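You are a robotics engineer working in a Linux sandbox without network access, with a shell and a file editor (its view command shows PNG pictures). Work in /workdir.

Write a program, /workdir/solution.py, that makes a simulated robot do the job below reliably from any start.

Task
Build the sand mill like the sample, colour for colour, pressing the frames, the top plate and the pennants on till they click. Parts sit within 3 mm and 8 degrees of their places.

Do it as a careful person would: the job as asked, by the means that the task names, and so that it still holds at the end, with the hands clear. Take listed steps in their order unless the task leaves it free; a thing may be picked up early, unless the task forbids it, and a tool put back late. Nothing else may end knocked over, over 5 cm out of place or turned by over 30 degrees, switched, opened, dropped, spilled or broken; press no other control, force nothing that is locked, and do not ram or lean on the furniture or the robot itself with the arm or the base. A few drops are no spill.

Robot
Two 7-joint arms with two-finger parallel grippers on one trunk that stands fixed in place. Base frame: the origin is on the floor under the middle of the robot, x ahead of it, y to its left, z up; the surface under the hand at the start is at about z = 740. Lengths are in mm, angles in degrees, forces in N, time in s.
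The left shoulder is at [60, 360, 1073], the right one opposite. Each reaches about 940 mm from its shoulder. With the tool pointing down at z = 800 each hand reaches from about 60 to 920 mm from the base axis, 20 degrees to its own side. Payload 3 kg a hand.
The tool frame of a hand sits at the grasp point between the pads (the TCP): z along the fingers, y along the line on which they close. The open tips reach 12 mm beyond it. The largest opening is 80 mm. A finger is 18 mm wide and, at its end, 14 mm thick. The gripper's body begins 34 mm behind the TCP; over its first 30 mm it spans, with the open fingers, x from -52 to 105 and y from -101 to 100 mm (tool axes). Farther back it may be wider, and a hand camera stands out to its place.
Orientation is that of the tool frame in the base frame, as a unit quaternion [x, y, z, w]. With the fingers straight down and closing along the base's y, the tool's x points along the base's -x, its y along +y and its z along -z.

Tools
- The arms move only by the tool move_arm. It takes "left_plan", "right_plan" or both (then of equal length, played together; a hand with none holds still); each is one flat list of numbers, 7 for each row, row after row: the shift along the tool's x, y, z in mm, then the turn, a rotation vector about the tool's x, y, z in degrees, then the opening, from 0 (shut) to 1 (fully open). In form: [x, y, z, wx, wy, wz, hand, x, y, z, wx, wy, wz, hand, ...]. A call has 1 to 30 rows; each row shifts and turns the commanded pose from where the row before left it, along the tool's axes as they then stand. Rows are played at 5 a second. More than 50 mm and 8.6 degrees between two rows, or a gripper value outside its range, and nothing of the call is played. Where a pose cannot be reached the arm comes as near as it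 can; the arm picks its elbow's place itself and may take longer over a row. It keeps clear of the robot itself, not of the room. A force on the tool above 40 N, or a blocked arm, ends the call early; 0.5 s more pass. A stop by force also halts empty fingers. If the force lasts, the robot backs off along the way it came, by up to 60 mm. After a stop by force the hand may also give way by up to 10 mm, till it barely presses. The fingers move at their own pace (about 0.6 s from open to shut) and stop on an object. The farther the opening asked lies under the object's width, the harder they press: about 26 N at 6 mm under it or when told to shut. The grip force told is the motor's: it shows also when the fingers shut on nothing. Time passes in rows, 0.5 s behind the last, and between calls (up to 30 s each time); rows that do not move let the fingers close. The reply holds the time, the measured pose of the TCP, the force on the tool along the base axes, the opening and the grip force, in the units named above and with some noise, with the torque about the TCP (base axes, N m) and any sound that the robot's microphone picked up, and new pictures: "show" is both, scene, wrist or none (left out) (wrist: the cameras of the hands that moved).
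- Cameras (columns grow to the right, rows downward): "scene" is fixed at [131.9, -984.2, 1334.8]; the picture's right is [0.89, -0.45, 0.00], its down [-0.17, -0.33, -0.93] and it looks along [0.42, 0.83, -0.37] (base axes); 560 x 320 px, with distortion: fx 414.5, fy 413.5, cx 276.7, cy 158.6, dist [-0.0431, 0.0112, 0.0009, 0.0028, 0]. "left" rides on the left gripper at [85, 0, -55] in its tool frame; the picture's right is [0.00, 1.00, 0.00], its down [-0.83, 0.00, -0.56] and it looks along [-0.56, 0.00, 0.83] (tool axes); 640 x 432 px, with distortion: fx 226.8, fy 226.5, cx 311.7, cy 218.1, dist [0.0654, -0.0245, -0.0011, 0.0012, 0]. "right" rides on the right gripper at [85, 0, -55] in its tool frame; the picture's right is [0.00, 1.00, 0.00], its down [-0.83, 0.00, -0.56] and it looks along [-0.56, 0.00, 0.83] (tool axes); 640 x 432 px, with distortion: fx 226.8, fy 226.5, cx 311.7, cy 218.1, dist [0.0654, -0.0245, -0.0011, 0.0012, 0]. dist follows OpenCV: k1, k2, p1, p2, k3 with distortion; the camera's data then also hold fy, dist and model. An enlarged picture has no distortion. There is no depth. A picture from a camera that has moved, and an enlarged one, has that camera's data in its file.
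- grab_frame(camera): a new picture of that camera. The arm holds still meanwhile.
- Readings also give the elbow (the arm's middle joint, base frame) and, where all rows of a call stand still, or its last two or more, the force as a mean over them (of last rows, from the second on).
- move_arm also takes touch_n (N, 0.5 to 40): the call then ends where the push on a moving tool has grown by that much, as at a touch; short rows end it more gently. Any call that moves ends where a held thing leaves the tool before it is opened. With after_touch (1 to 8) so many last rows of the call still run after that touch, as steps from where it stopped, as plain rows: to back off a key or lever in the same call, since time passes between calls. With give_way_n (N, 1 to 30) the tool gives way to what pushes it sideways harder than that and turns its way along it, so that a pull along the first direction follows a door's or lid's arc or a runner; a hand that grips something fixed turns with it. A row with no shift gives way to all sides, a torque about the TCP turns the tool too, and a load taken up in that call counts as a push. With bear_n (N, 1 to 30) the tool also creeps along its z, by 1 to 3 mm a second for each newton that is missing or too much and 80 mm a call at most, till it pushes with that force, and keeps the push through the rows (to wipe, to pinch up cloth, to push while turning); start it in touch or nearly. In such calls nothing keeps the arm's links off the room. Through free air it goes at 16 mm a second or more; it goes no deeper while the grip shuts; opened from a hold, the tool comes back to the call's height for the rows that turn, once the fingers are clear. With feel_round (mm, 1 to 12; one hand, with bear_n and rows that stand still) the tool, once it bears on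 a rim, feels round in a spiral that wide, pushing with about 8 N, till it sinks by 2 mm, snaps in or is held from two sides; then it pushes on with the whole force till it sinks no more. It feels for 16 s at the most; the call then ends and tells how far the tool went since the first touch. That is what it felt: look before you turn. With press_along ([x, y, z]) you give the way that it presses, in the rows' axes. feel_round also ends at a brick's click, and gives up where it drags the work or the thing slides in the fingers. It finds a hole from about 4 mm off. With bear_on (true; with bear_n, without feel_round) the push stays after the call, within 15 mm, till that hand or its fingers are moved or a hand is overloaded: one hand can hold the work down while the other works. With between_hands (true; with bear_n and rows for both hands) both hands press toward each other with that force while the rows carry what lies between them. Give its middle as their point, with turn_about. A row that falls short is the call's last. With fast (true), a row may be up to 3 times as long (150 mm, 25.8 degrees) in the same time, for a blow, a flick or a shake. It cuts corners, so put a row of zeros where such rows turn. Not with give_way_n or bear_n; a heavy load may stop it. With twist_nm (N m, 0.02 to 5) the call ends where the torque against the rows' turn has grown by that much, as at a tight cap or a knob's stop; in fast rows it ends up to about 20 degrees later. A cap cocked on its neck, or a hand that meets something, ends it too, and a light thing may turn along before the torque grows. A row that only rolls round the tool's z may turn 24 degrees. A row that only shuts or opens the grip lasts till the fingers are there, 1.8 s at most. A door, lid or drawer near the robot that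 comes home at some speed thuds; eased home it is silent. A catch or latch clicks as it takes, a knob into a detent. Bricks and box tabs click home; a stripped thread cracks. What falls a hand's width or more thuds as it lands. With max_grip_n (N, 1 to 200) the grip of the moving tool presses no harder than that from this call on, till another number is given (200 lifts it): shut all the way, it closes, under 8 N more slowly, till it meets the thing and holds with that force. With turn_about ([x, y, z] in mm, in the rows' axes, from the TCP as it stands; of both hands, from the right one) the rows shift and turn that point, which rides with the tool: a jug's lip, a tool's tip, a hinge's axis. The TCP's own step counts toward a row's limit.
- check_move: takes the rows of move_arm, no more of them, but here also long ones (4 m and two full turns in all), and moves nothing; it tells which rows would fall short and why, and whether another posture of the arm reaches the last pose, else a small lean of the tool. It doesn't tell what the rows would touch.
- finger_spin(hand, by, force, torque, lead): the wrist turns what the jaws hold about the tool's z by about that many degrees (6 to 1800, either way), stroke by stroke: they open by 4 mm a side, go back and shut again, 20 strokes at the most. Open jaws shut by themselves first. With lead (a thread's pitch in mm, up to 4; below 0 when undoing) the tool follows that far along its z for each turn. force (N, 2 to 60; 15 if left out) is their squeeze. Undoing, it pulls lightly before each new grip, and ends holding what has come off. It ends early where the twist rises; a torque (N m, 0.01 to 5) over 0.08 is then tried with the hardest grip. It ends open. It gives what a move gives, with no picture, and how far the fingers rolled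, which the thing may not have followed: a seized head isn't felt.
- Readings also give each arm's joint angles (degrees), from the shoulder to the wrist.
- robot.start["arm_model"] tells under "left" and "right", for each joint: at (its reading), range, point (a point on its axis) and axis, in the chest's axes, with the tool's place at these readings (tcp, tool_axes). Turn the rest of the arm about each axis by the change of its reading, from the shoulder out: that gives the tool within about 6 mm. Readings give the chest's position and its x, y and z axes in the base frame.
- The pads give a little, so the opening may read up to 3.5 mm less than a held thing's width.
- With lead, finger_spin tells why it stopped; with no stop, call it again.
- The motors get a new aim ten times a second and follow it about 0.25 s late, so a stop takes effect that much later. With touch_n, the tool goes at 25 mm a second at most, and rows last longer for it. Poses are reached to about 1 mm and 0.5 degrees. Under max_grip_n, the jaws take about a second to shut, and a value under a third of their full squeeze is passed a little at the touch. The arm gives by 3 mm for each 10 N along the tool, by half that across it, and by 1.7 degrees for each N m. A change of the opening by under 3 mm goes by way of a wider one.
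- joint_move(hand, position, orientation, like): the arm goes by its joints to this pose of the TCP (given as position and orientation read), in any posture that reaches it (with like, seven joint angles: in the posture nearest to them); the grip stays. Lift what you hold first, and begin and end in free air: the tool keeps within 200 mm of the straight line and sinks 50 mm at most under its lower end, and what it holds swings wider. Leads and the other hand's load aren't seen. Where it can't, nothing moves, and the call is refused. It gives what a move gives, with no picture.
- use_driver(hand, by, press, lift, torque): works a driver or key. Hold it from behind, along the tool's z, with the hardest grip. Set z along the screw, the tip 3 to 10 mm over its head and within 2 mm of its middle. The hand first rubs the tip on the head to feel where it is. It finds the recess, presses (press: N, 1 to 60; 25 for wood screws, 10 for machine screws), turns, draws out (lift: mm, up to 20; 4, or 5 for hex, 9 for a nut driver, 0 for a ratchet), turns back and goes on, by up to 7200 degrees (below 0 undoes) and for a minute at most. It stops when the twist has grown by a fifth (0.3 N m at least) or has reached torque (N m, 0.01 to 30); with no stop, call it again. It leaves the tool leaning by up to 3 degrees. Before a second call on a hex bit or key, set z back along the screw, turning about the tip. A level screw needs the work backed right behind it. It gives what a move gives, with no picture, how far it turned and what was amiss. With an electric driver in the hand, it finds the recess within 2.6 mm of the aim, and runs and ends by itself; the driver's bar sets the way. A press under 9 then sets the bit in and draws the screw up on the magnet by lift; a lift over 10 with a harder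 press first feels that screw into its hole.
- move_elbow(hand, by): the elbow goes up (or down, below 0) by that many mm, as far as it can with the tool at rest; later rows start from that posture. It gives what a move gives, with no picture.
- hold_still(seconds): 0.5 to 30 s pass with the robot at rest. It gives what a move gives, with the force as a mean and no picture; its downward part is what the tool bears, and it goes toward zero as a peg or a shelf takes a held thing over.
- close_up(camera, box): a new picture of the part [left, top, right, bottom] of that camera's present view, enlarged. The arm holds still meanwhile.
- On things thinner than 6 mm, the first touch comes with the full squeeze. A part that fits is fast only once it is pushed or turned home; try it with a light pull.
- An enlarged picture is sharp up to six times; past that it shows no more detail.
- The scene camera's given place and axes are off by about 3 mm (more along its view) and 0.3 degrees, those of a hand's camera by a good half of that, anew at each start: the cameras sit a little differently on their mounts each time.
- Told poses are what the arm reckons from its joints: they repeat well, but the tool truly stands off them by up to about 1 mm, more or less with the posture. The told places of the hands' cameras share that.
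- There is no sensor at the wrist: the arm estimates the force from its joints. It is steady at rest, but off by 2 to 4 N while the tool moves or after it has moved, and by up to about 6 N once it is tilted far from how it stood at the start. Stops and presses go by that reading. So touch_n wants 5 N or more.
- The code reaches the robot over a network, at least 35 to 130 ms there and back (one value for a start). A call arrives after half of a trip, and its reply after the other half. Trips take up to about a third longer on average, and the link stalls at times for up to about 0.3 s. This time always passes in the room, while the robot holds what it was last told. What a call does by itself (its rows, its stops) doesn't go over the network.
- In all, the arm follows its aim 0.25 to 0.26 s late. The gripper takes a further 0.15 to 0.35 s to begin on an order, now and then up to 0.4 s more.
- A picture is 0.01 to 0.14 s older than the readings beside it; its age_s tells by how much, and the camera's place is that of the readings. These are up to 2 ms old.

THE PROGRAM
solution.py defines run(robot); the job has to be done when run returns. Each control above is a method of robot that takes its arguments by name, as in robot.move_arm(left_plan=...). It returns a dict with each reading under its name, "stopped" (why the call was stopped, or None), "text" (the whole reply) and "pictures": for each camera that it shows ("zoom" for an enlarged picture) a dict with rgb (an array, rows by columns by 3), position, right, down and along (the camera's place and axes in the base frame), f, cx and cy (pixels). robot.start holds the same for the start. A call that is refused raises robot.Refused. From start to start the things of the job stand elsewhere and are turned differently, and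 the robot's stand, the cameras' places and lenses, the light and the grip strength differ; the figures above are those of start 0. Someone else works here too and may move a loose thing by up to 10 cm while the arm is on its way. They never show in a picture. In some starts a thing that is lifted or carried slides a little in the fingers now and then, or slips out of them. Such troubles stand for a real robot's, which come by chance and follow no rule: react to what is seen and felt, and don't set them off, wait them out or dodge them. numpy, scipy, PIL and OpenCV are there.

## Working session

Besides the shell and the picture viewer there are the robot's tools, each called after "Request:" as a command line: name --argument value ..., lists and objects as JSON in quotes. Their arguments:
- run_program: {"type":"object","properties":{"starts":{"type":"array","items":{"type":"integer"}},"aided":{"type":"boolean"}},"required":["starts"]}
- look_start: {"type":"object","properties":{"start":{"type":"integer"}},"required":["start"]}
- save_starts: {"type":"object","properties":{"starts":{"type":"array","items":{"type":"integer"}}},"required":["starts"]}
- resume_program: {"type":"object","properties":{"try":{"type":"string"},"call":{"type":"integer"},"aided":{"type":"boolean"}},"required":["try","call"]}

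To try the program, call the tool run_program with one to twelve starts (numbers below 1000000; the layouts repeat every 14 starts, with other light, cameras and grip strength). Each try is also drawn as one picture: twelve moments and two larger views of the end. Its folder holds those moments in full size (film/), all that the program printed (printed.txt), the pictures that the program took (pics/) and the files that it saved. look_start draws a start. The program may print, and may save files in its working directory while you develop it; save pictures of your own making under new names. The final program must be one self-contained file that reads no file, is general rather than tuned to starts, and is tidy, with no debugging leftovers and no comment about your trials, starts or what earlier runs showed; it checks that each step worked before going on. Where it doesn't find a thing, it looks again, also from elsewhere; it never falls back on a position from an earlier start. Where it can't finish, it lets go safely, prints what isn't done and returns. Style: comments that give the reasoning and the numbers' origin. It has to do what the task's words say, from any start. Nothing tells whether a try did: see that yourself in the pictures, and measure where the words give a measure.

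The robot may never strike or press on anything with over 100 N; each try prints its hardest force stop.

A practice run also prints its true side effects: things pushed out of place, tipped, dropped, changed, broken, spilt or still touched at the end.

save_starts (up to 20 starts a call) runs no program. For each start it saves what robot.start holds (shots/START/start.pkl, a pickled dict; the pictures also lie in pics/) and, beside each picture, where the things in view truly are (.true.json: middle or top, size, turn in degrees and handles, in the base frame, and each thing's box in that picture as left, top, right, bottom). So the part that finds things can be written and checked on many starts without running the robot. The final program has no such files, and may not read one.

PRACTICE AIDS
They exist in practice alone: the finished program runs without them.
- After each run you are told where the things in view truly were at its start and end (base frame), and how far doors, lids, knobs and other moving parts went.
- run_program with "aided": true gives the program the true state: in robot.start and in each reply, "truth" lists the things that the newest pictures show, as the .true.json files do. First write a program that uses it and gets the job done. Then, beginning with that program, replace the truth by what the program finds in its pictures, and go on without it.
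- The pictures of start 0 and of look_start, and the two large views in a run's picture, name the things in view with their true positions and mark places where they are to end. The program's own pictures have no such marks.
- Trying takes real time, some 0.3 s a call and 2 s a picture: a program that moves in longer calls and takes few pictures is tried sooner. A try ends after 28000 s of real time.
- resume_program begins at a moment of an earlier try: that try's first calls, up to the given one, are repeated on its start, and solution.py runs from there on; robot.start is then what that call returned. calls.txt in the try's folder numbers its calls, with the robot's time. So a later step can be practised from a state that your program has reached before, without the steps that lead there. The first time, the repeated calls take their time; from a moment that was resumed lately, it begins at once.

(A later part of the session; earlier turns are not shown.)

```bash
cd /workdir && cat src/a_geometry.py src/b_parts.py
```

```text
"""Builds the toy sand mill like its sample.

Every part is found by fitting a small solid model to the hand cameras' pictures.  A grasp is then
chosen that suits both the place where the part lies and its seat on the mill; where there is none,
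the part is first set down on a free spot in a better pose.  Before a part is seated, it and the mill
are measured again with the same camera, so that slips in the fingers and camera errors cancel.

Lengths are in mm, angles in degrees, forces in N.  Poses are 4 x 4 matrices.
"""
import collections
import contextlib
import functools
import itertools
import re

import cv2
import numpy as np
from scipy.ndimage import maximum_filter1d
from scipy.spatial import ConvexHull, Delaunay
from scipy.spatial.transform import Rotation

# ----------------------------------------------------------------------------------------------
# Poses
# ----------------------------------------------------------------------------------------------

X, Y, Z = np.eye(3)


def pose(rotation=None, position=(0, 0, 0)):
    T = np.eye(4)
    if rotation is not None:
        T[:3, :3] = rotation
    T[:3, 3] = position
    return T


def shift(*vector):
    return pose(position=np.ravel(vector))


def rotation_by(vector):
    """Rotation matrix of a rotation vector in radians."""
    return cv2.Rodrigues(np.asarray(vector, float))[0]


def turn(axis, degrees):
    return pose(rotation_by(np.radians(degrees) * np.asarray(axis)))


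def inv(T):
    return pose(T[:3, :3].T, -T[:3, :3].T @ T[:3, 3])


def apply(T, points):
    return np.asarray(points) @ T[:3, :3].T + T[:3, 3]


def norm(v):
    v = np.asarray(v)
    return np.sqrt(np.einsum('...i,...i', v, v))


def unit(v):
    v = np.asarray(v, float)
    return v / np.maximum(norm(v), 1e-9)[..., None]


def dot(a, b):
    return np.sum(a * b, axis=-1)


def square_to(v, axis):
    """The part of v that is square to the unit vector `axis`."""
    return v - axis * dot(v, axis)[..., None]


def angle(a, b):
    return float(np.degrees(np.arccos(np.clip(unit(a) @ unit(b), -1, 1))))


def turn_between(A, B):
    """Rotation vector, in degrees and in the axes of A, that leads from A to B."""
    return Rotation.from_matrix(A[:3, :3].T @ B[:3, :3]).as_rotvec(degrees=True)


def swing(a, b):
    """The least rotation that takes direction a to direction b."""
    axis = np.cross(a, b)
    if norm(axis) < 1e-6:
        axis = np.cross(a, X if abs(a[0]) < 0.9 else Y)
    return turn(unit(axis), angle(a, b))


def about(point, T):
    return shift(point) @ T @ shift(-np.asarray(point))


def blend(A, B, share):
    step = rotation_by(np.radians(turn_between(A, B)) * share)
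    return pose(A[:3, :3] @ step, A[:3, 3] + share * (B[:3, 3] - A[:3, 3]))


def heading(v):
    return float(np.degrees(np.arctan2(v[1], v[0])))


def wrap(degrees):
    return (degrees + 180) % 360 - 180


# ----------------------------------------------------------------------------------------------
# Solid models.  A solid is a stack of closed rings of points, capped at both ends.
# ----------------------------------------------------------------------------------------------

def prism(outline, low, high, axis=2):
    """An anticlockwise outline, in the two axes that follow `axis`, drawn out along that axis."""
    rings = np.array([[(a, b, h) for a, b in outline] for h in (low, high)], float)
    return np.roll(rings, axis + 1, axis=2)


def block(x, y, z):
    (x0, x1), (y0, y1) = sorted(x), sorted(y)
    return prism([(x0, y0), (x1, y0), (x1, y1), (x0, y1)], *sorted(z))


def lathe(profile, at=(0, 0), axis=2, sides=32):
    """A turned body; the (radius, height) profile runs up the outside, then down the inside."""
    a = np.arange(sides) * 2 * np.pi / sides
    rings = np.array([np.c_[at[0] + r * np.cos(a), at[1] + r * np.sin(a), np.full(sides, h)]
                      for r, h in profile])
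    return np.roll(rings, axis + 1, axis=2)


def tray(half_x, half_y, profile):
    """Like lathe, but with the four quarters of each ring pulled apart to a rounded rectangle."""
    a = np.radians([q * 90 + k * 22.5 for q in range(4) for k in range(5)])
    corner = np.repeat([(1, 1), (-1, 1), (-1, -1), (1, -1)], 5, axis=0) * (half_x, half_y)
    return np.array([np.c_[corner + r * np.c_[np.cos(a), np.sin(a)], np.full(20, h)]
                     for r, h in profile])


def ring_normal(ring):
    return unit(np.cross(ring, np.roll(ring, -1, axis=0)).sum(axis=0))


def cap_triangles(ring):
    flat = (ring @ swing(Z, ring_normal(ring))[:3, :2]).astype(np.float32)
    return [ring[t] for t in Delaunay(flat).simplices
            if cv2.pointPolygonTest(flat, tuple(map(float, flat[t].mean(axis=0))), False) > 0]


def triangles_of(solids):
    triangles = []
    for rings in solids:
        after = np.roll(rings, -1, axis=1)
        for corners in ((rings[:-1], after[:-1], after[1:]), (rings[:-1], after[1:], rings[1:])):
            triangles.extend(np.stack(corners, axis=2).reshape(-1, 3, 3))
        triangles += cap_triangles(rings[0]) + cap_triangles(rings[-1])
    return np.array(triangles)


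def surface_points(triangles, spacing):
    points = []
    for a, b, c in triangles:
        n = int(np.ceil(1.5 * max(norm(b - a), norm(c - a), norm(c - b)) / spacing))
        i, j = np.triu_indices(n + 1)
        points.append(a + np.outer(i, b - a) / n + np.outer(j - i, c - a) / n)
    points = np.vstack([triangles.reshape(-1, 3)] + points)
    return points[np.unique(np.round(points / spacing), axis=0, return_index=True)[1]]


def hidden(points, eye, triangles, slack=0.6):
    """Which points lie, seen from eye, more than `slack` behind one of the triangles."""
    a, b, c = (triangles[:, k] - eye for k in range(3))
    sides = np.array([np.cross(b, c), np.cross(c, a), np.cross(a, b)])
    volume = np.einsum('ij,ij->i', a, sides[0])
    keep = np.abs(volume) > 1e-3
    rays = (points - eye).astype(np.float32)
    u, v, w = (rays @ (side[keep] / volume[keep, None]).T.astype(np.float32) for side in sides)
    behind = u + v + w > (1 + slack / norm(rays))[:, None]
    return (behind & (np.minimum(np.minimum(u, v), w) > -1e-5)).any(axis=1)


class Shape:
    """Solids with what is needed to see them (edge samples) and to avoid them (surface points)."""

    def __init__(self, solids, circles=(), spacing=2.0):
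        """`circles` are the rims of holes: (x, y, z, radius, +1 on a top face or -1 underneath)."""
        self.triangles = triangles_of(solids)
        self.points = surface_points(self.triangles, 1.25 * spacing)
        corners = self.triangles.reshape(-1, 3)
        self.hull = corners[ConvexHull(corners).vertices]
        self.centre = (corners.min(axis=0) + corners.max(axis=0)) / 2
        self.radius = norm(corners - self.centre).max()
        edges = []                                   # start, end, normals of the two faces
        for rings in solids:
            after = np.roll(rings, -1, axis=1)
            faces = unit(np.cross(after[1:] - rings[:-1], rings[1:] - after[:-1]))
            ends = [np.broadcast_to(s * ring_normal(rings[k]), faces[:1].shape)
                    for s, k in ((-1, 0), (1, -1))]
            bands = np.concatenate([ends[0], faces, ends[1]])
            edges.append(np.stack([rings, after, bands[:-1], bands[1:]], axis=2))
            edges.append(np.stack([rings[:-1], rings[1:], faces, np.roll(faces, 1, axis=1)], axis=2))
        for x, y, z, radius, side in circles:
            ring = lathe([(radius, z)], (x, y), sides=16 if radius < 5 else 32)[0]
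            face = np.broadcast_to(side * Z, ring.shape)
            inward = unit((x, y, z) - ring)
            edges.append(np.stack([ring, np.roll(ring, -1, axis=0), face, inward], axis=1))
        edges = np.vstack([e.reshape(-1, 4, 3) for e in edges])
        length = norm(edges[:, 1] - edges[:, 0])
        count = np.maximum(1, np.round(length / spacing)).astype(int)
        share = np.concatenate([(np.arange(n) + 0.5) / n for n in count])
        start, end, self.face_a, self.face_b = np.repeat(edges, count, axis=0).transpose(1, 0, 2)
        self.corner = start + share[:, None] * (end - start)
        self.tangent = unit(end - start)
        self.length = np.repeat(length / count, count)
        self.sharp = np.einsum('ij,ij->i', self.face_a, self.face_b) < np.cos(np.radians(50))
        # Moulded edges are rounded by about 0.5 mm, so they show a little inside the sharp corner.
        # The outlines of round bodies show about as far outside their facets.
        self.edge = self.corner + unit(self.face_a + self.face_b) * np.where(self.sharp, -0.15, 0.13)[:, None]
        self.sketches = {}

    def edges_seen(self, eye):
        """Edge samples in sight from eye (in the shape's axes), and which of them are contours."""
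        towards = eye - self.edge
        front_a = np.einsum('ij,ij->i', towards, self.face_a) > 0
        front_b = np.einsum('ij,ij->i', towards, self.face_b) > 0
        contour = front_a != front_b
        index = np.flatnonzero(contour | (self.sharp & front_a))
        index = index[~hidden(self.corner[index], eye, self.triangles)]
        return index, contour[index]

    def sketch(self, eye):
        """Some 80 weighted edge samples as seen from about this eye; kept, to make searches quick."""
        key = tuple(np.round(7 * unit(eye - self.centre)))
        if key not in self.sketches:
            index, contour = self.edges_seen(self.centre + 280 * unit(key))
            total = np.cumsum(self.length[index] * np.where(contour, 1, 0.5))
            picks = np.searchsorted(total, (np.arange(80) + 0.5) / 80 * total[-1])
            self.sketches[key] = index[picks], total[-1] / 80
        return self.sketches[key]


# ----------------------------------------------------------------------------------------------
# The toy.  Its sizes were taken from close pictures of the parts.  A part's origin is the middle
# of its underside (a wheel's: its middle), with x along the foot and z up as it sits on the mill.
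# ----------------------------------------------------------------------------------------------

SIDES = (-1, 1)
TOWER_X, RING_X = -21, 43                            # on the foot
FOOT_TOP, FRAME_HEIGHT = 24, 52
AXLE_Z, DISC_X = 29, 20.6                            # a wheel's height in its frame, and its discs' outer faces
PEGS = [(29 * a, 15 * b) for a in SIDES for b in SIDES]


def peg(x, y, z, height=6):
    return lathe([(3, z), (3, z + height - 2), (1.9, z + height)], (x, y), sides=10)


def foot_solids():
    solids = [tray(63.9, 33.8, [(1.8, 0), (1.8, 3.5), (0.9, 4.4)]),
              lathe([(17.7, 4.4), (17.7, 10.4), (14.6, 10.4), (14.6, 4.4)], (RING_X, 0))]
    for a in SIDES:
        solids += [block((TOWER_X + 23 * a, TOWER_X + 35 * a), (-23.8, 23.8), (4.4, 23.4)),
                   block((TOWER_X - 20, TOWER_X + 20), (26.1 * a, 29.1 * a), (4.4, 7.9))]
    return solids + [peg(TOWER_X + x, y, 23.4, 6.6) for x, y in PEGS]


def frame_solids():
    half = [(24, 0), (24, FRAME_HEIGHT), (8, FRAME_HEIGHT), (4.2, 45.5), (4.2, 25.4)]
    wall = half + [(-y, z) for y, z in half[::-1]]
    return ([prism(wall, x, x + 12, axis=0) for x in (-35, 23)]
            + [block((-23, 23), (20 * a, 24 * a), (0, 6)) for a in SIDES]
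            + [peg(x, y, FRAME_HEIGHT) for x, y in PEGS])


def wheel_solids():
    paddle = block((-18.4, 18.4), (-0.95, 0.95), (-17.4, 17.4))
    return ([lathe([(3.4, -37.9), (3.4, 37.9)], axis=0, sides=12)]
            + [lathe([(18, x), (18, x + 2.2)], axis=0) for x in (-DISC_X, DISC_X - 2.2)]
            + [apply(turn(X, 60 * k), paddle) for k in range(3)])


class Kind:
    """What is the same for all parts of one make."""

    def __init__(self, name, shape, pinches=(), entry=0, inside=0, sides=(), likes=(), axis=None, presses=()):
        self.name, self.shape, self.clicks = name, shape, bool(presses)
        self.pinches = pinches       # (middle of the pads, closing direction, width, dislike)
        self.presses = presses       # where to click it home: (middle of the tips, direction, opening)
        self.entry = entry           # how far above its seat it, or a finger, first meets the mill
        self.inside = inside         # and how far above it no rim or peg can hold it up any more
        self.sides = sides           # its tilt when on its side, then tilts from which it tips to that
        self.axis = axis             # it may be turned at will about this axis
        self.likes = [pose()] + list(likes)          # other turns that leave it the same
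        self.paint = np.zeros(len(shape.points))     # which of a part's colours each point has


def all_round(step):
    return [turn(Z, a)[:3, 1] for a in range(0, 180, step)]


HALF_TURN = [turn(Z, 180)]
MAKESHIFT = 10                       # dislike of a hold that only serves to get a part out of a corner
FOOT = Kind('foot', Shape(foot_solids()))
FRAME = Kind(
    'frame', Shape(frame_solids()),
    [((0, y, z), X, 70, y / 14) for y in (0, 14) for z in (10, 24, 34, 43)]
    + [((29, 0, z), Y, 48, 2) for z in (10, 24, 34, 43)]
    + [((29, y, z), X, 12, 3) for y in (-15, 0, 15) for z in (14, 30, 44)],
    entry=6, inside=3.3, sides=(90, 75, 105), likes=HALF_TURN,
    presses=[((0, 0, 58), unit((x, y, 0)), 51) for x, y in PEGS[:2]])      # on two opposite pegs
# Pads that meet only the paddles' tips squeeze a wheel out, so they take the axle or a disc.  The
# axle's ends are best: held by them, the wheel is centred between the walls of its frame.
WHEEL = Kind(
    'wheel', Shape(wheel_solids()),
    [((0, 0, 0), X, 76, 0), ((12.3, 0, 0), Y, 36, 8), ((19.5, 0, 0), Y, 36, 2),
     ((0, 0, 14.5), X, 41, 1), ((32, 0, 0), Y, 7, MAKESHIFT)],
    entry=31, inside=5.3, likes=HALF_TURN, axis=X)
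PLATE = Kind(
    'top plate',
    Shape([block((-54, 54), (-24, 24), (0, 10))] + [peg(44 * a, 0, 10, 8) for a in SIDES],
          [(x, y, z, r, side) for z, side in ((0, -1), (10, 1))
           for x, y, r in [(0, 0, 9.1)] + [(x, y, 3.3) for x, y in PEGS]]),
    [((x, 0, z), Y, 48, x / 15) for x in (0, 10, 25, 44) for z in (9.5, 3)]
    + [((44, 0, 19.5), way, 6, MAKESHIFT) for way in all_round(30)],
    entry=6, inside=3.3, sides=(90,), likes=HALF_TURN, presses=[((0, 0, 10), way, 20) for way in all_round(45)])
PAN = Kind(
    'pan',
    Shape([tray(18, 21, [(2.5, 0), (4, 1.5), (4, 15.4), (3.4, 16), (2.6, 16), (2, 15.4), (2, 3.2)])]),
    [((0, 0, z), way, width, 0) for way, width in ((Y, 50), (X, 44)) for z in (15, 11, 5)]
    + [((0, 24, 14), Y, 2, MAKESHIFT), ((21, 0, 14), X, 2, MAKESHIFT)],
    entry=20, inside=2.9, sides=(90, 80, 100), likes=HALF_TURN)
PAIL = Kind(
    'pail', Shape([lathe([(13.3, 0), (13.8, 1), (14, 10), (16, 28), (14.2, 28), (12.6, 2)])]),
    [((0, 0, 22.5), Y, 32, 0), ((0, 0, 7), Y, 29, 1), ((0, 12.5, 31.5), Y, 5, MAKESHIFT)],
    entry=6, inside=4.3, sides=(86, 100, 110), axis=Z)
HOPPER = Kind(
    'hopper',
    Shape([lathe([(8, 0), (8, 9), (13, 9), (13, 12.4), (27, 30), (27, 40), (24.8, 40), (24.8, 31),
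                  (6, 12), (6, 0.5)])]),
    [((0, 0, 34), Y, 54, 0), ((0, 0, 30), Y, 54, 1), ((0, 0, -1), Y, 16, 4),
     ((0, 25, 41), Y, 4, MAKESHIFT)],
    entry=9, inside=5.3, sides=(58, 70, 80, 90, 100), axis=Z)
SIEVE = Kind(
    'sieve',
    Shape([lathe([(22, 0), (22, 6.8), (27, 6.8), (27, 17), (24.8, 17), (24.8, 9), (20.5, 9),
                  (20.5, 2)])]),
    [((0, 0, z), Y, 54, (16 - z) / 2) for z in (16, 12, 8)] + [((0, 25, 19), Y, 4, MAKESHIFT)],
    entry=7, inside=5.3, sides=(90, 80, 70), axis=Z)
FLAG_SOLID = prism([(43.1, 1.8), (58.9, 1.8), (50.9, 21.7)], -1, 1, axis=1)
PENNANT = Kind(
    'pennant', Shape([lathe([(8, 0), (8, 15)], sides=20), lathe([(2, 15), (2, 60.3)], sides=12), FLAG_SOLID]),
    [((0, 0, 27), way, 4, 0) for way in all_round(15)] + [((0, 0, 9), way, 16, 0) for way in all_round(30)]
    + [((4, 0, z), Y, 4, 7) for z in (40, 52)],
    entry=8, inside=4.3, sides=(96,), presses=[(60.3 * Z + 7 * way, way, 0) for way in all_round(45)])
PENNANT.paint[(PENNANT.shape.points[:, 0] > 2.1) & (PENNANT.shape.points[:, 2] > 40)] = 1   # the flag
FLAG = Shape([FLAG_SOLID], spacing=1.0)
BESIDE_MAST = Shape([lathe([(3.2, 15), (3.2, 61)], sides=12)])       # where the mast's edges could pass for the flag's

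PLATE_Z = FOOT_TOP + 3 * FRAME_HEIGHT

# The work frame has its origin under the middle of the foot, x towards the pail's ring and y
# towards the wall.  The work board and its fixtures are laid out round the foot like this.
BOARD = np.array([(-280, -125), (280, 130)])
TABLE = np.array([(-301, -168), (480, 181)])
NEXT_BOARD_X = 300
TABLE_Z, WALL_Y = -12, 186
BOARD_GREY = np.array([1.04, 1.0, 0.91])             # its red, green and blue under a plain camera
SAMPLE_AT = (194.5, 78, 0)
TABLE_TOP = Shape([block(*TABLE.T, (TABLE_Z - 1, TABLE_Z))], spacing=50)
BOARDS = Shape([block(x, BOARD[:, 1], (TABLE_Z, 0)) for x in (BOARD[:, 0], (NEXT_BOARD_X, TABLE[1, 0]))],
               spacing=50)
CORNER_BLOCKS = Shape([block((x0 * a, 74 * a), (y0 * b, 44 * b), (0, 11))
                       for a in SIDES for b in SIDES for x0, y0 in ((52, 37.5), (67.5, 22))])
RAILS = Shape([block((-22, 22), (11 * a, 15 * a), (0, 3.5)) for a in SIDES])
FIXTURES = ([(CORNER_BLOCKS, shift(at)) for at in ((0, 0, 0), SAMPLE_AT)]
            + [(RAILS, shift(x, y, 0)) for x, y in ((-129, 2), (-229, 2), (-206, -81))]
            + [(Shape([block((123, 193), (12, 30), (0, 0.2))]), pose())]        # the sample's label
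            + [(Shape([peg(0, 0, 0, 8)]), shift(x, -95, 0)) for x in (164, 227)]
            + [(Shape([lathe([(15, 0), (15, 10), (9, 10), (9, 0.1)], sides=16)]), shift(231, -25, 0))])


def floor_z(points, margin=0.0):
    """Height of the board or the table under each point; the boards count `margin` larger."""
    x, y = points[..., 0], points[..., 1]
    along = ((x > BOARD[0, 0] - margin) & (x < BOARD[1, 0] + margin)) | (x > NEXT_BOARD_X - margin)
    return np.where(along & (y > BOARD[0, 1] - margin) & (y < BOARD[1, 1] + margin), 0.0, TABLE_Z)
```

```bash
cd /workdir && cat src/f_plan.py
```

```text
# ----------------------------------------------------------------------------------------------
# Room for the hand, grasps and ways
# ----------------------------------------------------------------------------------------------

# What a held part must keep out of: the palm, the box behind it and the camera; then a finger, with
# y counted from its pad.
PALM_BOXES = [((-20, 20), (-101, 101), (-100, -34)), ((-52, -20), (-16, 16), (-83, -43)),
              ((20, 110), (-19, 19), (-100, -47))]
FINGER_BOXES = [((-9, 9), (0, 14), (-4, 12)), ((-9, 9), (3, 20), (-13, -4)),
                ((-10, 10), (8, 26), (-24, -13)), ((-10.5, 10.5), (0, 26), (-34, -24))]
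FINGER_LANE = ((-9, 9), (2, 14), (-34, 12))          # what a fingertip sweeps on its way in
FINGER_POINTS = surface_points(triangles_of([block(*box) for box in FINGER_BOXES]), 4)
BODY_CORE = np.array([(0, y, z) for y in (-60, 0, 60) for z in (-45, -90)] + [(0, 0, -160)])   # in it at any slide
PAD_MIDDLE, TIP = 3.5, 12                            # beyond the TCP
MARGINS = ((2, 0.5), (4, 2), (8, 5), (14, 12))       # sideways and upward, from tight to travelling
SLIDES = (0, 10, -10, 19, -19, 27, -27, 34, -34)
EAVES_X = SAMPLE_AT[0] + TOWER_X - 54                # the sample's top plate juts out 19 mm, to here
TIGHT_PLAY, ROOMY_PLAY = 3.5, 7                      # between each open finger and the part


def cheapest(costs, count):
    return [k for k in np.argsort(costs)[:count] if np.isfinite(costs[k])]


def disc(radius):
    return cv2.getStructuringElement(cv2.MORPH_ELLIPSE, (2 * radius + 1,) * 2)


def finger_points(*gaps):
    one = np.vstack([FINGER_POINTS + (0, min(gap, WIDEST) / 2, 0) for gap in gaps])
    return np.vstack([one, one * (1, -1, 1)])


def touched(points, gap, margin, finger_boxes=FINGER_BOXES):
    """Whether the hand comes within the margin of any of these points in its tool frame."""
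    outside = np.c_[points[:, 0], np.abs(points[:, 1]) - gap / 2, points[:, 2]]
    return any(((p > low - margin) & (p < high + margin)).all(axis=1).any()
               for p, boxes in ((points, PALM_BOXES), (outside, finger_boxes))
               for low, high in np.transpose(boxes, (0, 2, 1)))


def tilt_cost(ups):
    """The cost of leaning the hand; `ups` holds the upward direction in the tool's axes."""
    tilt = np.degrees(np.arccos(np.clip(-ups[..., 2], -1, 1)))
    roll = np.degrees(np.arcsin(np.clip(np.abs(ups[..., 1]), 0, 1)))
    return np.where((tilt < 72) & (roll < 36), (tilt / 25) ** 2 + (roll / 20) ** 2, np.inf)


def room_for(kind, held):
    """A held part's points in the tool frame, then where they get to if it slides and swings."""
    points = apply(held, kind.shape.points[::len(kind.shape.points) // 150])
    return np.array([points] + [apply(about(PAD_MIDDLE * Z, turn(Y, a)), points) + 10 * Z
                                for a in (-50, -25, 0, 25, 50)])


def under_eaves(points, ceiling):
    """Which points are by the sample's left side, where its top plate juts out, and over any loose part."""
    x, y, z = np.moveaxis(points, -1, 0)
    return (np.abs(x - EAVES_X) < 13) & (np.abs(y - SAMPLE_AT[1]) < 34) & (z > 65) & (z < ceiling)


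def two_levels(needed):
    """Splits a way so that, with each piece at its greatest needed height, it runs lowest."""
    needed = maximum_filter1d(needed, 5)
    before, after = np.maximum.accumulate(needed), np.maximum.accumulate(needed[::-1])[::-1]
    share = np.linspace(0, 1, len(needed))
    k = np.argmin(share * before + (1 - share) * after)
    return k, before[k], after[k]


class Relief:
    """Height maps of the table and all on it.  A hand above them is also free to go straight up."""

    LOW, HIGH = np.array([-420, -280]), np.array([440, 200])

    def __init__(self, things, snug=()):
        """The things in `snug` get 2 mm less margin: the fingers have to work close by them."""
        grid = np.stack(np.meshgrid(*map(np.arange, self.LOW, self.HIGH), indexing='ij'), axis=-1)
        floor = np.where((grid > TABLE[0]).all(axis=-1), floor_z(grid), -400).astype(np.float32)
        tops, snug_tops = np.full((2, *floor.shape), -400, np.float32)
        tops[(grid[..., 0] > NEXT_BOARD_X + 60) & (floor == 0)] = 45      # the other toy's parts
        tops[grid[..., 1] >= WALL_Y] = 5000
        for heights, group in ((tops, things), (snug_tops, snug)):
            for shape, T in group:
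                points = apply(T, shape.points)
                np.maximum.at(heights, self.cell(points), points[:, 2])
        self.tops = np.maximum(tops, snug_tops)
        self.maps = [np.max([cv2.dilate(floor, disc(aside)) + 0.3 * up, cv2.dilate(tops, disc(aside)) + up,
                             cv2.erode(cv2.dilate(snug_tops, disc(aside + 1)), disc(3)) + up], axis=0)
                     for aside, up in MARGINS]
        # The wrist's links are 44 to 55 mm in radius.  Their map has cells of 4 mm.
        self.wrist_map = cv2.dilate(self.maps[3][2::4, 2::4], disc(10)) + 50

    def cell(self, points):
        return tuple(np.clip(points[..., k] + (0.5 - self.LOW[k]), 0, self.HIGH[k] - self.LOW[k] - 1)
                     .astype(np.intp) for k in (0, 1))

    def depth(self, tools, points, level, ceiling=None):
        """For each pose, how far these points of the tool dip into the map of that margin.

        With a ceiling, the room under the sample's eaves counts as free up to that height.
        """
        depths = [np.zeros(0)]
        for k in range(0, len(tools), 200):
            some = tools[k:k + 200].astype(np.float32)
            placed = points.astype(np.float32) @ some[:, :3, :3].transpose(0, 2, 1) + some[:, None, :3, 3]
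            dips = self.maps[level][self.cell(placed)] - placed[..., 2]
            if ceiling:
                dips[under_eaves(placed, ceiling)] = -1
            depths.append(dips.max(axis=1))
        return np.concatenate(depths)

    def wrist_depth(self, links):
        return (self.wrist_map[tuple(k // 4 for k in self.cell(links))] - links[..., 2]).max(axis=1)

    def play(self, tool, width):
        """How far each finger may open beyond a part of that width."""
        roomy = self.depth(tool[None], finger_points(width + 2 * ROOMY_PLAY + 4), 0)[0] < 0
        return ROOMY_PLAY if roomy else TIGHT_PLAY

    def costs(self, arm, tools, width, slide=0, ceiling=None):
        """How unwelcome each pose is for taking or leaving a part; infinite where it will not do."""
        cost = tilt_cost(tools[:, 2])
        left = np.flatnonzero(np.isfinite(cost))
        strain, links = arm.posture(tools[left])
        cost[left] += np.where(self.wrist_depth(links[:, :-2]) < 0, strain + 20 * (self.wrist_depth(links) > 0), np.inf)
        fingers = finger_points(*np.linspace(width + 1, width + 2 * (TIGHT_PLAY + slide), 2 + slide // 12))
        for points, level, penalty in ((arm.body[::12], 0, np.inf), (fingers, 0, np.inf), (arm.body, 0, np.inf),
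                                       (fingers, 1, 2), (arm.body, 1, 25), (arm.body, 2, 3)):
            left = np.flatnonzero(np.isfinite(cost))
            cost[left[self.depth(tools[left], points, level, ceiling) > 0]] += penalty
        return cost

    def above(self, tool, load):
        """The pose straight over this one in which the load hangs well clear of what is under it."""
        return raised(tool, np.clip(self.depth(tool[None], np.vstack(load), 3)[0], 40, 80))

    def in_the_open(self, arm, tool, points):
        """The pose, stepped out sideways if it is under the sample's eaves; None if there is no room for that."""
        placed = apply(tool, points)
        x = placed[under_eaves(placed, PLATE_Z) & (self.maps[0][self.cell(placed)] > PLATE_Z), 0]
        if not len(x):
            return tool
        tool = shift(EAVES_X - 6 - x.max(), 0, 0) @ tool
        free = self.depth(tool[None], points, 0)[0] < 0 and self.wrist_depth(arm.posture(tool[None])[1])[0] < 0
        return tool if free else None

    def route(self, arm, A, B, gap, load=()):
        """Poses that lead from A up, across and down to B, as low as is safe; None if none do."""
        hand, goal = [arm.body, finger_points(gap, arm.gap)[::2]], B
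        A, B = (self.in_the_open(arm, T, np.vstack([*hand, *load[:1]])) for T in (A, B))
        if A is None or B is None:
            return None
        at_start, at_end = pose(B[:3, :3], A[:3, 3]), pose(A[:3, :3], B[:3, 3])
        lowest = min(A[2, 3], B[2, 3])
        # Where the wall or a tower leaves no room to turn on the way, turn at the front of the board.
        hubs = [[pose(T[:3, :3], (x, y, lowest)) for T in (A, B)]
                for x in ((A[0, 3] + B[0, 3]) / 2, -170, 110) for y in (-20, -90)]
        options = []
        for vias in [[], [at_start], [at_end]] + hubs:
            if options and len(vias) == 2:
                break
            stops = [A, *vias, B]
            keys = [A] + [T for P, Q in zip(stops, stops[1:]) for T in arm.way(P, Q)]
            legs = [[A]] + [between(P, Q, 12, 6) for P, Q in zip(keys, keys[1:])]
            dense, corners = np.array(sum(legs, [])), np.cumsum([len(leg) for leg in legs]) - 1
            depth = self.depth(dense, np.vstack([*hand, *load]), 3)
            # At its ends and by the wall, a way has to do with the working margin.
            cramped = (depth > 1000) | ~np.isin(np.arange(len(dense)), np.arange(3, len(dense) - 3))
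            depth[cramped] = self.depth(dense[cramped], np.vstack([*hand, *load[:1]]), 0) + 14
            needed = dense[:, 2, 3] + np.maximum(depth, self.wrist_depth(arm.posture(dense)[1]))
            needed = np.maximum(needed, arm.lowest_at(dense[:, :3, 3]))
            needed[[0, -1]] = A[2, 3], B[2, 3]
            split, before, after = two_levels(np.maximum(needed, lowest))
            levels = ([(k, before) for k in (*corners[corners < split], split)]
                      + [(k, after) for k in (split, *corners[corners > split])])
            keys = np.array([raised(dense[k], z - dense[k, 2, 3]) for k, z in levels] + [B])
            if needed.max() < 1000 and np.isfinite(arm.posture(keys[1:-1])[0]).all():
                options.append((norm(np.diff(keys[:, :3, 3], axis=0)).sum() + 2 * before + after
                                + 80 * len(vias), [A, *keys, goal]))
        return min(options, key=first)[1] if options else None


def symmetries(kind):
    spins = [pose()] if kind.axis is None else [turn(kind.axis, a) for a in range(0, 360, 15)]
    return np.array([L @ S for L in kind.likes for S in spins])


def squared(kind, T):
    """A round part's pose with its spin chosen so that its y axis is level."""
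    if kind.axis is None:
        return T
    axis = T[:3, :3] @ kind.axis
    y = unit(np.cross(Z, axis)) if abs(axis[2]) < 0.999 else unit(np.cross(axis, X))
    columns = (axis, y, np.cross(axis, y)) if kind is WHEEL else (np.cross(y, axis), y, axis)
    return pose(np.transpose(columns), T[:3, 3])


class Grasps:
    """Poses of the tool in a part's axes, each with the width it closes on and a dislike."""

    def __init__(self, entries):
        self.tools, self.widths, self.dislikes = map(np.array, zip(*entries))

    def only(self, indices):
        return Grasps(zip(self.tools[indices], self.widths[indices], self.dislikes[indices]))

    def tilt_costs(self, kind, poses):
        """A quick lower bound on each grasp's cost with the part in any of these poses."""
        ups = np.array([squared(kind, T)[2] for T in poses]).round(2)
        ups = np.unique((np.unique(ups, axis=0)[:, None, None] @ symmetries(kind)).reshape(-1, 4), axis=0)
        ups = np.einsum('pi,gij->pgj', ups, self.tools)
        clear = (ups[..., :3] @ np.hstack(BODY[:3]).reshape(-1, 3).T).min(axis=-1) + ups[..., 3] > TABLE_Z
        return (tilt_cost(ups) + 20 * ~clear).min(axis=0)

    def at(self, relief, arm, tools):
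        """The costs of these tool poses, whose last index is that of the grasp."""
        cost = np.empty(tools.shape[:-2])
        for width in np.unique(self.widths):
            some = tools[..., self.widths == width, :, :]
            cost[..., self.widths == width] = relief.costs(arm, some.reshape(-1, 4, 4), width).reshape(some.shape[:-2])
        return cost

    def costs(self, relief, arm, kind, poses):
        """Tool poses and their costs, indexed by part pose, symmetry and grasp."""
        tools = (np.array([squared(kind, T) for T in poses])[:, None] @ symmetries(kind))[:, :, None] @ self.tools
        return tools, self.at(relief, arm, tools)

    def picks(self, relief, arm, kind, T):
        """Tool poses that take a part from this pose, their costs and slides, by symmetry and grasp.

        Where the long palm has no room over the part, the hand stands to one side by the slide, at
        worst also a little askew, and the closing fingers push the part to their middle.
        """
        centred, cost = (a[0] for a in self.costs(relief, arm, kind, [T]))
        tools, slides = centred.copy(), np.zeros(cost.shape)
        points = apply(T, kind.shape.points[::len(kind.shape.points) // 200])
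        floor, sunk = points[:, 2].min(), max(0, relief.depth(pose()[None], points, 0)[0])
        hopeful = (np.abs(centred[..., 2, 1]) < 0.15) & np.isfinite(tilt_cost(centred[..., 2, :]))
        hopeful[hopeful] = relief.depth(centred[hopeful], BODY_CORE, 0, PLATE_Z) < 0
        for roll, yaw, pitch in itertools.product((0, 10), (0, 7, -7), (0, 5)):
            if (cost + self.dislikes).min() < (30 if roll or yaw or pitch else 10):
                break
            for slide, width in itertools.product(SLIDES, np.unique(self.widths)):
                i, k = np.nonzero(hopeful & (self.widths == width) & (width + 2 * (abs(slide) + TIGHT_PLAY) <= WIDEST))
                aside = (about(T[:3, 3], turn(Z, yaw)) @ centred[i, k] @ turn(Y, pitch)
                         @ turn(X, roll * np.sign(slide)) @ shift(0, slide, 0))
                other = (relief.costs(arm, aside, width, abs(slide), PLATE_Z - 50)
                         + 6 + (abs(slide) + abs(yaw) + roll) / 5)
                for n in np.flatnonzero(other < cost[i, k]):
                    at = i[n], k[n]
                    x, y, z = apply(inv(centred[at]), points).T
                    in_lane = (np.abs(x) < 12) & (z < 14) & (y * np.sign(slide) > width / 2 + 3)
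                    blocked = relief.depth(shift(*slide * aside[n, :2, 1], 0)[None], points, 0)[0] > sunk + 1
                    # A push that is higher up than half the part's footing may tip it.
                    steep = (aside[n, 2, 3] - floor - 10) / (np.ptp(y[points[:, 2] < floor + 3]) / 2 + 1)
                    other[n] += np.clip(steep - 1, 0, 2) * abs(slide) * (2.5 if kind is PENNANT else 0.5)
                    if (other[n] < cost[at] and not in_lane.any() and not blocked
                            and relief.in_the_open(arm, raised(aside[n], 35), arm.body) is not None):
                        tools[at], cost[at], slides[at] = aside[n], other[n], slide
        return tools, cost, slides

    def skewed_picks(self, relief, arm, kind, T):
        """Like picks, for a part that has fallen into a corner: the hand stands as the room allows, far
        from square to the part, and the closing fingers turn the part to suit."""
        centred = (squared(kind, T) @ symmetries(kind))[:, None] @ self.tools
        tools, cost, slides = centred.copy(), np.full(centred.shape[:2], np.inf), np.zeros(centred.shape[:2])
        points = kind.shape.points[::len(kind.shape.points) // 300]
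        for roll, yaw in sorted(itertools.product(range(-45, 46, 15), repeat=2), key=norm)[1:]:
            if np.sum(cost < 40) > 20:
                break
            skewed = centred @ about(PAD_MIDDLE * Z, turn(X, roll) @ turn(Z, yaw))
            rough = self.at(relief, arm, skewed) + self.dislikes
            for at in (np.unravel_index(k, rough.shape) for k in cheapest(rough.ravel(), 12)):
                tool, width, near = skewed[at], self.widths[at[1]], apply(inv(skewed[at]) @ T, points)
                slide = next((s for s in range(0, int((WIDEST - width) / 2), 2) if not touched(
                    near, min(WIDEST, width + 2 * (s + TIGHT_PLAY)), 1.5, [*FINGER_BOXES, FINGER_LANE])), None)
                if slide is not None:
                    turned = apply(tool @ inv(self.tools[at[1]]), points)
                    jammed = np.mean(relief.maps[0][relief.cell(turned)] > turned[:, 2] + 4)
                    other = relief.costs(arm, tool[None], width, slide)[0] + np.hypot(roll, yaw) / 3 + 200 * jammed
                    if other < cost[at]:
                        tools[at], cost[at], slides[at] = tool, other, slide
        return tools, cost, slides


def from_above(position, closing):
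    return pose(np.c_[np.cross(closing, -Z), closing, -Z], position)


def presses_of(kind):
    """All ways to bear on the kind with the fingertips; a leaning hand does it near their lower edges."""
    return Grasps((from_above(middle, flip * closing) @ turn(Y, pitch) @ shift(7 * np.sign(pitch), 0, -TIP),
                   gap, abs(pitch) / 5)
                  for middle, closing, gap in kind.presses for flip in SIDES for pitch in range(-20, 21, 10))


@functools.lru_cache(maxsize=None)
def grasps_of(kind):
    """All ways to come at the kind's pinches in which nothing but the pads touches the part."""
    entries = []
    # A low part can only be had with the ends or the corners of the pads.
    holds = [((0, 0, 0), 0)] + [((x, 0, -3.5), 3 + abs(x) / 4) for x in (0, -4.5, 4.5)
                                if kind not in (FRAME, WHEEL)]
    for (middle, closing, width, dislike), flip in itertools.product(kind.pinches, SIDES):
        if flip < 0 and kind.axis is Z and not middle[1]:
            continue
        for pitch, (offset, worse) in itertools.product(range(-180, 180, 10),
                                                        holds[:1] if dislike == MAKESHIFT else holds):
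            G = from_above(middle, flip * closing) @ turn(Y, pitch) @ shift(offset - PAD_MIDDLE * Z)
            if not touched(apply(inv(G), kind.shape.points), width + 5, 0 if dislike == MAKESHIFT else 1.5,
                           [*FINGER_BOXES, FINGER_LANE]):
                # A flag's turn shows best from its tip, and poorly from its side or from behind the mast.
                flag_unclear = kind is PENNANT and abs(heading((G @ CAMERA)[:3, 3])) > 65
                entries.append((G, width, dislike + worse + 1.5 * flag_unclear))
    return Grasps(entries)
```

```bash
cd /workdir && sed -n 1,300p src/h_job.py
```

```text
# ----------------------------------------------------------------------------------------------
# Building
# ----------------------------------------------------------------------------------------------

Move = collections.namedtuple('Move', 'cost arm pick put held width slide seats')
# Where to try a part round its seat, in steps of the least play.  Along the camera's view, x, errors are larger.
SEAT_OFFSETS = sorted(1.2 * np.mgrid[-3:4, -2:3, :1].reshape(3, -1).T, key=lambda v: norm(v * (0.7, 1, 1)))[:15]
EASY = 8                             # the cost of a pose with a lean of some 50 degrees and tight margins


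def least_cost(kind, all_picks):
    return min((cost + grasps_of(kind).dislikes).min() for _, cost, _ in all_picks)


def hover_over(tool, relief, width, shape, T):
    """A pose clear of the part in pose T, from which the fingers slide straight on to their places:
    from above, or along their own length where the part overhangs them."""
    closing, points = tool[:3, 1], apply(inv(tool) @ T, shape.points)
    rise = unit(Z - closing * closing[2])
    if any(touched(points - h * rise @ tool[:3, :3], width + 2 * TIGHT_PLAY, 0) for h in range(12, 50, 4)):
        rise = -tool[:3, 2]
    height = np.clip(relief.depth(tool[None], finger_points(0, width), 3)[0], 35, 80)
    return shift(min(height / rise[2], 80) * rise) @ tool


def free_spots(relief, radius, near, shun):
    """A few places on the board, well apart, with the most room for a part of this radius and for fingers."""
    grid = np.mgrid[tuple(slice(low + 15, high - 15, 6) for low, high in BOARD.T)].reshape(2, -1).T
    room = cv2.distanceTransform(np.uint8(relief.tops < 1), cv2.DIST_L2, 5)[relief.cell(grid)]
    inset = np.abs(grid[:, None] - BOARD).min(axis=(1, 2))
    merit = (np.minimum(room - radius, 35) + 2 * np.minimum(np.minimum(room, inset) - radius, 0)
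             - 0.03 * norm(grid - near[:2]) - 0.2 * np.maximum(grid[:, 1] + 30, 0))
    for point in shun:
        merit -= np.maximum(170 - norm(grid - point[:2]), 0)
    chosen = []
    for k in np.argsort(-merit):
        if len(chosen) < 4 and merit[k] > merit.max() - 60 and all(norm(grid[k] - c) > 70 for c in chosen):
            chosen.append(grid[k])
    return chosen


def resting_poses(kind, spots, tilt):
    """The part, tilted by this angle and turned every way, touching the board at each spot."""
    tips = [turn(Y, tilt)]
    if tilt % 180 and kind.axis is None:
        tips = [turn(axis, s * tilt) for axis in (X, Y) for s in SIDES[len(kind.likes) - 1:]]
    yaws = [0] if kind.axis is Z and not tilt % 180 else range(0, 360 if tilt else 360 // len(kind.likes), 30)
    poses = []
    for spot, yaw, tip in itertools.product(spots, yaws, tips):
        T = turn(Z, yaw) @ tip @ shift(-kind.shape.centre)
        poses.append(shift(*spot, -apply(T, kind.shape.hull)[:, 2].min()) @ T)
    return poses


class Builder(Bench):
    """Chooses and makes the moves that build the mill."""

    def __init__(self, robot):
        super().__init__(robot)
        self.failed = []                             # poses of the tool in which a move went wrong

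    # Choosing a move

    def doubt(self, tools):
        """A cost on poses like those that went wrong: small after one time, which may have been chance."""
        return 4 * sum((norm((tools - T)[..., :3, 3]) < 12) & (np.abs(tools - T)[..., :3, :3].max(axis=(-2, -1)) < 0.3)
                       for T in self.failed) ** 2

    def picks_of(self, part, relief, way=Grasps.picks):
        return [way(grasps_of(part.kind), relief, arm, part.kind, part.pose) for arm in self.arms]

    def pick_cost(self, part, relief):
        return least_cost(part.kind, self.picks_of(part, relief))

    def moves_to(self, part, all_picks, relief, goals, later, seats):
        """Ways to take the part to one of the goals; `later` is the cost still to come after each."""
        moves, grasps = [], grasps_of(part.kind)
        for arm, (picks, pick_cost, slides) in zip(self.arms, all_picks):
            pick_cost = pick_cost + grasps.dislikes * (1 + seats) + 0.7 * (arm is not self.arm) + self.doubt(picks)
            useful = cheapest(pick_cost.min(axis=0) + grasps.tilt_costs(part.kind, goals), 400 if seats else 40)
            if not useful:
                continue
            puts, put_cost = grasps.only(useful).costs(relief, arm, part.kind, goals)
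            put_cost += np.reshape(later, (-1, 1, 1)) + self.doubt(puts)
            puts, put_cost = puts.reshape(-1, len(useful), 4, 4), put_cost.reshape(-1, len(useful))
            for n, k in enumerate(useful):
                for i, j in itertools.product(cheapest(pick_cost[:, k], 5), cheapest(put_cost[:, n], 5)):
                    cost = pick_cost[i, k] + put_cost[j, n] + norm(turn_between(picks[i, k], puts[j, n])) / 300
                    moves.append(Move(cost, arm, picks[i, k], puts[j, n], inv(grasps.tools[k]), grasps.widths[k],
                                      slides[i, k], seats))
        return moves

    def onward_costs(self, kind, relief, poses, goals):
        """For each pose that a part might be in, the cost of the best move from there to a goal."""
        best, grasps = np.full(len(poses), np.inf), grasps_of(kind)
        grasps = grasps.only(cheapest(grasps.tilt_costs(kind, poses) + grasps.tilt_costs(kind, goals)
                                      + grasps.dislikes, 300 if len(goals) == 1 else 60) or [0])
        for arm in self.arms:
            cost = grasps.costs(relief, arm, kind, goals)[1].min(axis=(0, 1)) + 2 * grasps.dislikes
            useful = cheapest(cost + grasps.tilt_costs(kind, poses), 30)
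            if useful:
                picks = grasps.only(useful).costs(relief, arm, kind, poses)[1]
                best = np.minimum(best, (picks + cost[useful]).min(axis=(1, 2)))
        return best

    def relief_for(self, part, seated=(), gone=()):
        """What stands in the way of handling the part, once other parts are on the mill or gone."""
        things = {p: (p.kind.shape, p.place) for p in seated}
        if part.base.done:
            things[part.base] = part.base.thing
        return Relief(self.things(part, *things, *gone) + [things[p] for p in things if p is not part.base],
                      [things[p] for p in things if p is part.base])

    def ahead_of(self, part):
        return [p for p in self.parts[:self.parts.index(part)] if not p.done]

    def ways_to_rest(self, part, spots):
        """Sets of poses in which to leave a part at the spots, each pose with the cost still to come.

        Upright is best.  The hand can tip a part by little more than a right angle, so one that lies
        upside down is first laid on its side, or, failing even that, just taken to where there is room.
        """
        kind, relief = part.kind, self.relief_for(part, self.ahead_of(part))
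        upright = resting_poses(kind, spots, 0)
        later = np.minimum(self.onward_costs(kind, relief, upright, [part.place]), 30)
        yield upright, later + 5
        askew = resting_poses(kind, spots, 12)
        yield askew, np.full(len(askew), 20)
        better = upright
        for tilt, *others in filter(None, (kind.sides, kind.sides and (180, 168))):
            poses = resting_poses(kind, spots, tilt)
            later = np.minimum.reduce([self.onward_costs(kind, relief, poses, [part.place]),
                                       self.onward_costs(kind, relief, poses, better) + 8, [60] * len(poses)])
            yield poses + [raised(T, 5) for T in poses], np.r_[later + 6, later + 11]
            for other in others:
                tipping = resting_poses(kind, spots, other)
                yield tipping, np.repeat(later + 11, len(tipping) // len(poses))
            better = poses

    def places_aside(self, part, near, shun=()):
        """Those ways to rest in which the part is wholly on the board and clear of other things."""
        shape, relief = part.kind.shape, Relief(self.things(part))
        for poses, later in self.ways_to_rest(part, free_spots(relief, shape.radius, near, shun)):
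            poses = np.array(poses)
            clear = ((relief.depth(poses, shape.points[::5], 2) < 2)
                     & [floor_z(apply(T, shape.hull)).min() == 0 for T in poses])
            if clear.any():
                yield poses[clear], later[clear]

    def move_aside(self, part, rivals=(), shun=()):
        """The best move to a free spot, or one of the rival moves if that is better."""
        relief, moves = Relief(self.things(part)), list(rivals)
        for way in (Grasps.picks, Grasps.skewed_picks):
            picks = self.picks_of(part, relief, way)
            fair = least_cost(part.kind, picks) + 2 * EASY
            for goals, later in self.places_aside(part, part.pose[:3, 3], shun) if fair < np.inf else ():
                moves += self.moves_to(part, picks, relief, goals, later, False)
                move = self.first_possible(part, [m for m in moves if m.cost < fair])
                if move:
                    return move
                moves = [m for m in moves if m.cost >= fair]
            move, moves = self.first_possible(part, moves), []
            if move:
                return move
        return None

    def soon_shut_in(self, part):
        """Loose parts that will never again be in easy reach once this part is on the tower."""
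        for other in self.loose():
            ahead = self.ahead_of(other)
            if part in ahead and other.shifts < 2 and norm(other.pose[:2, 3] - (TOWER_X, 0)) < 220:
                later = np.inf
                for count in range(len(ahead), ahead.index(part), -1):
                    if later > EASY and (count == len(ahead) or ahead[count].kind.clicks):
                        later = min(later, self.pick_cost(other, self.relief_for(other, ahead[:count])))
                if later > EASY and self.pick_cost(other, Relief(self.things(*self.loose()))) + 3 < later:
                    yield other

    def in_the_way(self, part, seats):
        """Loose parts whose going would make this one much easier to handle; the most telling first."""
        places = [part.pose, part.place][:1 + seats]
        near = [p for p in self.loose() if p is not part and min(norm((p.pose - T)[:2, 3]) for T in places) < 200]

        def cost_without(*others):
            relief = self.relief_for(part, gone=others)
            return (min(80, self.pick_cost(part, relief))
                    + (seats and min(80, self.onward_costs(part.kind, relief, [part.place], [part.place])[0])))

        now = cost_without()
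        least = cost_without(*near) if now > EASY else now
        if least > now - EASY:
            return []
        for other in sorted(near, key=lambda p: -norm((p.pose - part.pose)[:2, 3])):
            if cost_without(*set(near) - {other}) < least + (now - least) / 4:
                near.remove(other)
        return near

    def clearing_move(self, part, seats):
        for other in self.in_the_way(part, seats):
            move = other.shifts < 2 and self.move_aside(other, shun=[part.pose[:3, 3], other.pose[:3, 3]])
            if move:
                return other, move
        return None

    def next_move(self, part):
        """The move that best serves to get this part on the mill, and the part that is to make it."""
        for other in self.soon_shut_in(part) if part.kind.clicks else ():
            mover, move = self.clearing_move(other, False) or (other, self.move_aside(other))
            if move:
                return mover, move
        relief = self.relief_for(part)
        moves = self.moves_to(part, self.picks_of(part, relief), relief, [part.place], [0], True)
        mover, move = part, self.first_possible(part, [m for m in moves if m.cost < 10 + 10 * part.shifts])
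        if not move:
            mover, move = self.clearing_move(part, True) or (part, None)
        if not move and np.isfinite(self.onward_costs(part.kind, relief, [part.place], [part.place])[0]):
            move = self.move_aside(part, moves)
        if not move:
            raise Trouble('no grasp is within reach')
        return mover, move

    def first_possible(self, part, moves):
        """The cheapest move that has free ways and that the robot says it can make."""
        relief, without, refused = Relief(self.things()), Relief(self.things(part)), []

        def was_refused(arm, T):
            return any(arm is other and norm(T[:3, 3] - P[:3, 3]) < 12 and norm(turn_between(T, P)) < 12
                       for other, P in refused)

        for move in sorted(moves, key=first):
            arm = move.arm
            if len(refused) > 25:
                break
            if was_refused(arm, move.pick) or was_refused(arm, move.put):
                continue
            self.use(arm)
            span = move.width + 2 * abs(move.slide)
            hover = hover_over(move.pick, relief, span, *part.thing)
            away = hover_over(move.put, relief, move.width, part.kind.shape, move.put @ move.held)
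            load = room_for(part.kind, move.held)
            close_by = np.array(between(move.pick, hover, 15, 8) + between(move.put, away, 15, 8))
            if without.depth(close_by, arm.body, 0, PLATE_Z - 6).max() > 0:
                continue
            there = relief.route(arm, arm.tool, hover, span + 2 * ROOMY_PLAY)
            onward = there and without.route(arm, hover, without.above(move.put, load), move.width, load)
            if not onward:
                refused.append((arm, move.put if there else move.pick))
                continue
            short = arm.short_at(there + [move.pick] + onward + [move.put])
            if short is None:
                return move
            refused.append((arm, move.put if short > len(there) else move.pick))
        return None

    # Carrying it out

    def holding(self):
        return self.load is not None and self.arm.gap > 0.5

    def pick_up(self, part, move):
        arm, kind, planned = self.arm, part.kind, part.pose
        relief, grasp = Relief(self.things(part)), inv(planned) @ move.pick
        span = move.width + 2 * abs(move.slide)
        arm.opening = min(WIDEST, span + 2 * (TIGHT_PLAY if move.width < 6 and kind is not PENNANT else relief.play(move.pick, span)))
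        lift = (hover_over(move.pick, Relief(self.things()), span, *part.thing) - move.pick)[:3, 3]
        self.travel(shift(lift) @ move.pick)
        self.measure(part)
        if part.pose is None or not close_to(kind, part.pose, planned, 7, 7):
            raise Trouble('it has moved')
        tool = alike(kind, part.pose, planned) @ grasp
        tips = apply(tool, finger_points(move.width, arm.opening))
        tool = raised(tool, np.clip((floor_z(tips) + 0.8 - tips[:, 2]).max(), 0, 3))
        arm.go(shift(lift) @ tool)
        arm.go(shift(0.1 * lift) @ tool, step=10, touch_n=10)
        arm.go(tool)
        short = (inv(arm.tool) @ tool)[:3, 3] * (1, 0, 1)        # sideways, the fingers will centre the part
        self.load, self.held, part.pose = part, shift(short) @ move.held, None
        for gap in (*np.arange(span - 8, move.width, -12), 0):
            arm.open_to(gap)
        if not self.holding() or abs(arm.gap - move.width) > 4:
            self.let_go(move.width, lift)
            raise Trouble('the fingers missed it')
        arm.go(raised(tool, 10), shift(lift) @ tool, step=12)        # first off any peg that it stands on
        self.measure_held()

    def let_go(self, width, lift=None):
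        """Opens the fingers and draws them away; the part is taken to stay where it is."""
        arm, part = self.arm, self.load
        arm.go(arm.tool)                             # eases off any push
        play = Relief(self.things()).play(arm.tool, width)
        part.pose, self.load = arm.tool @ self.held, None
        part.last_seen = part.pose[:3, 3]
        arm.open_to(width + 2 * play)
        arm.go(shift(lift) @ arm.tool if lift is not None
               else hover_over(arm.tool, Relief(self.things()), width, *part.thing), step=15)

    def times_heard(self, sound):
        return sum(arm.heard.count(sound) for arm in self.arms)
```

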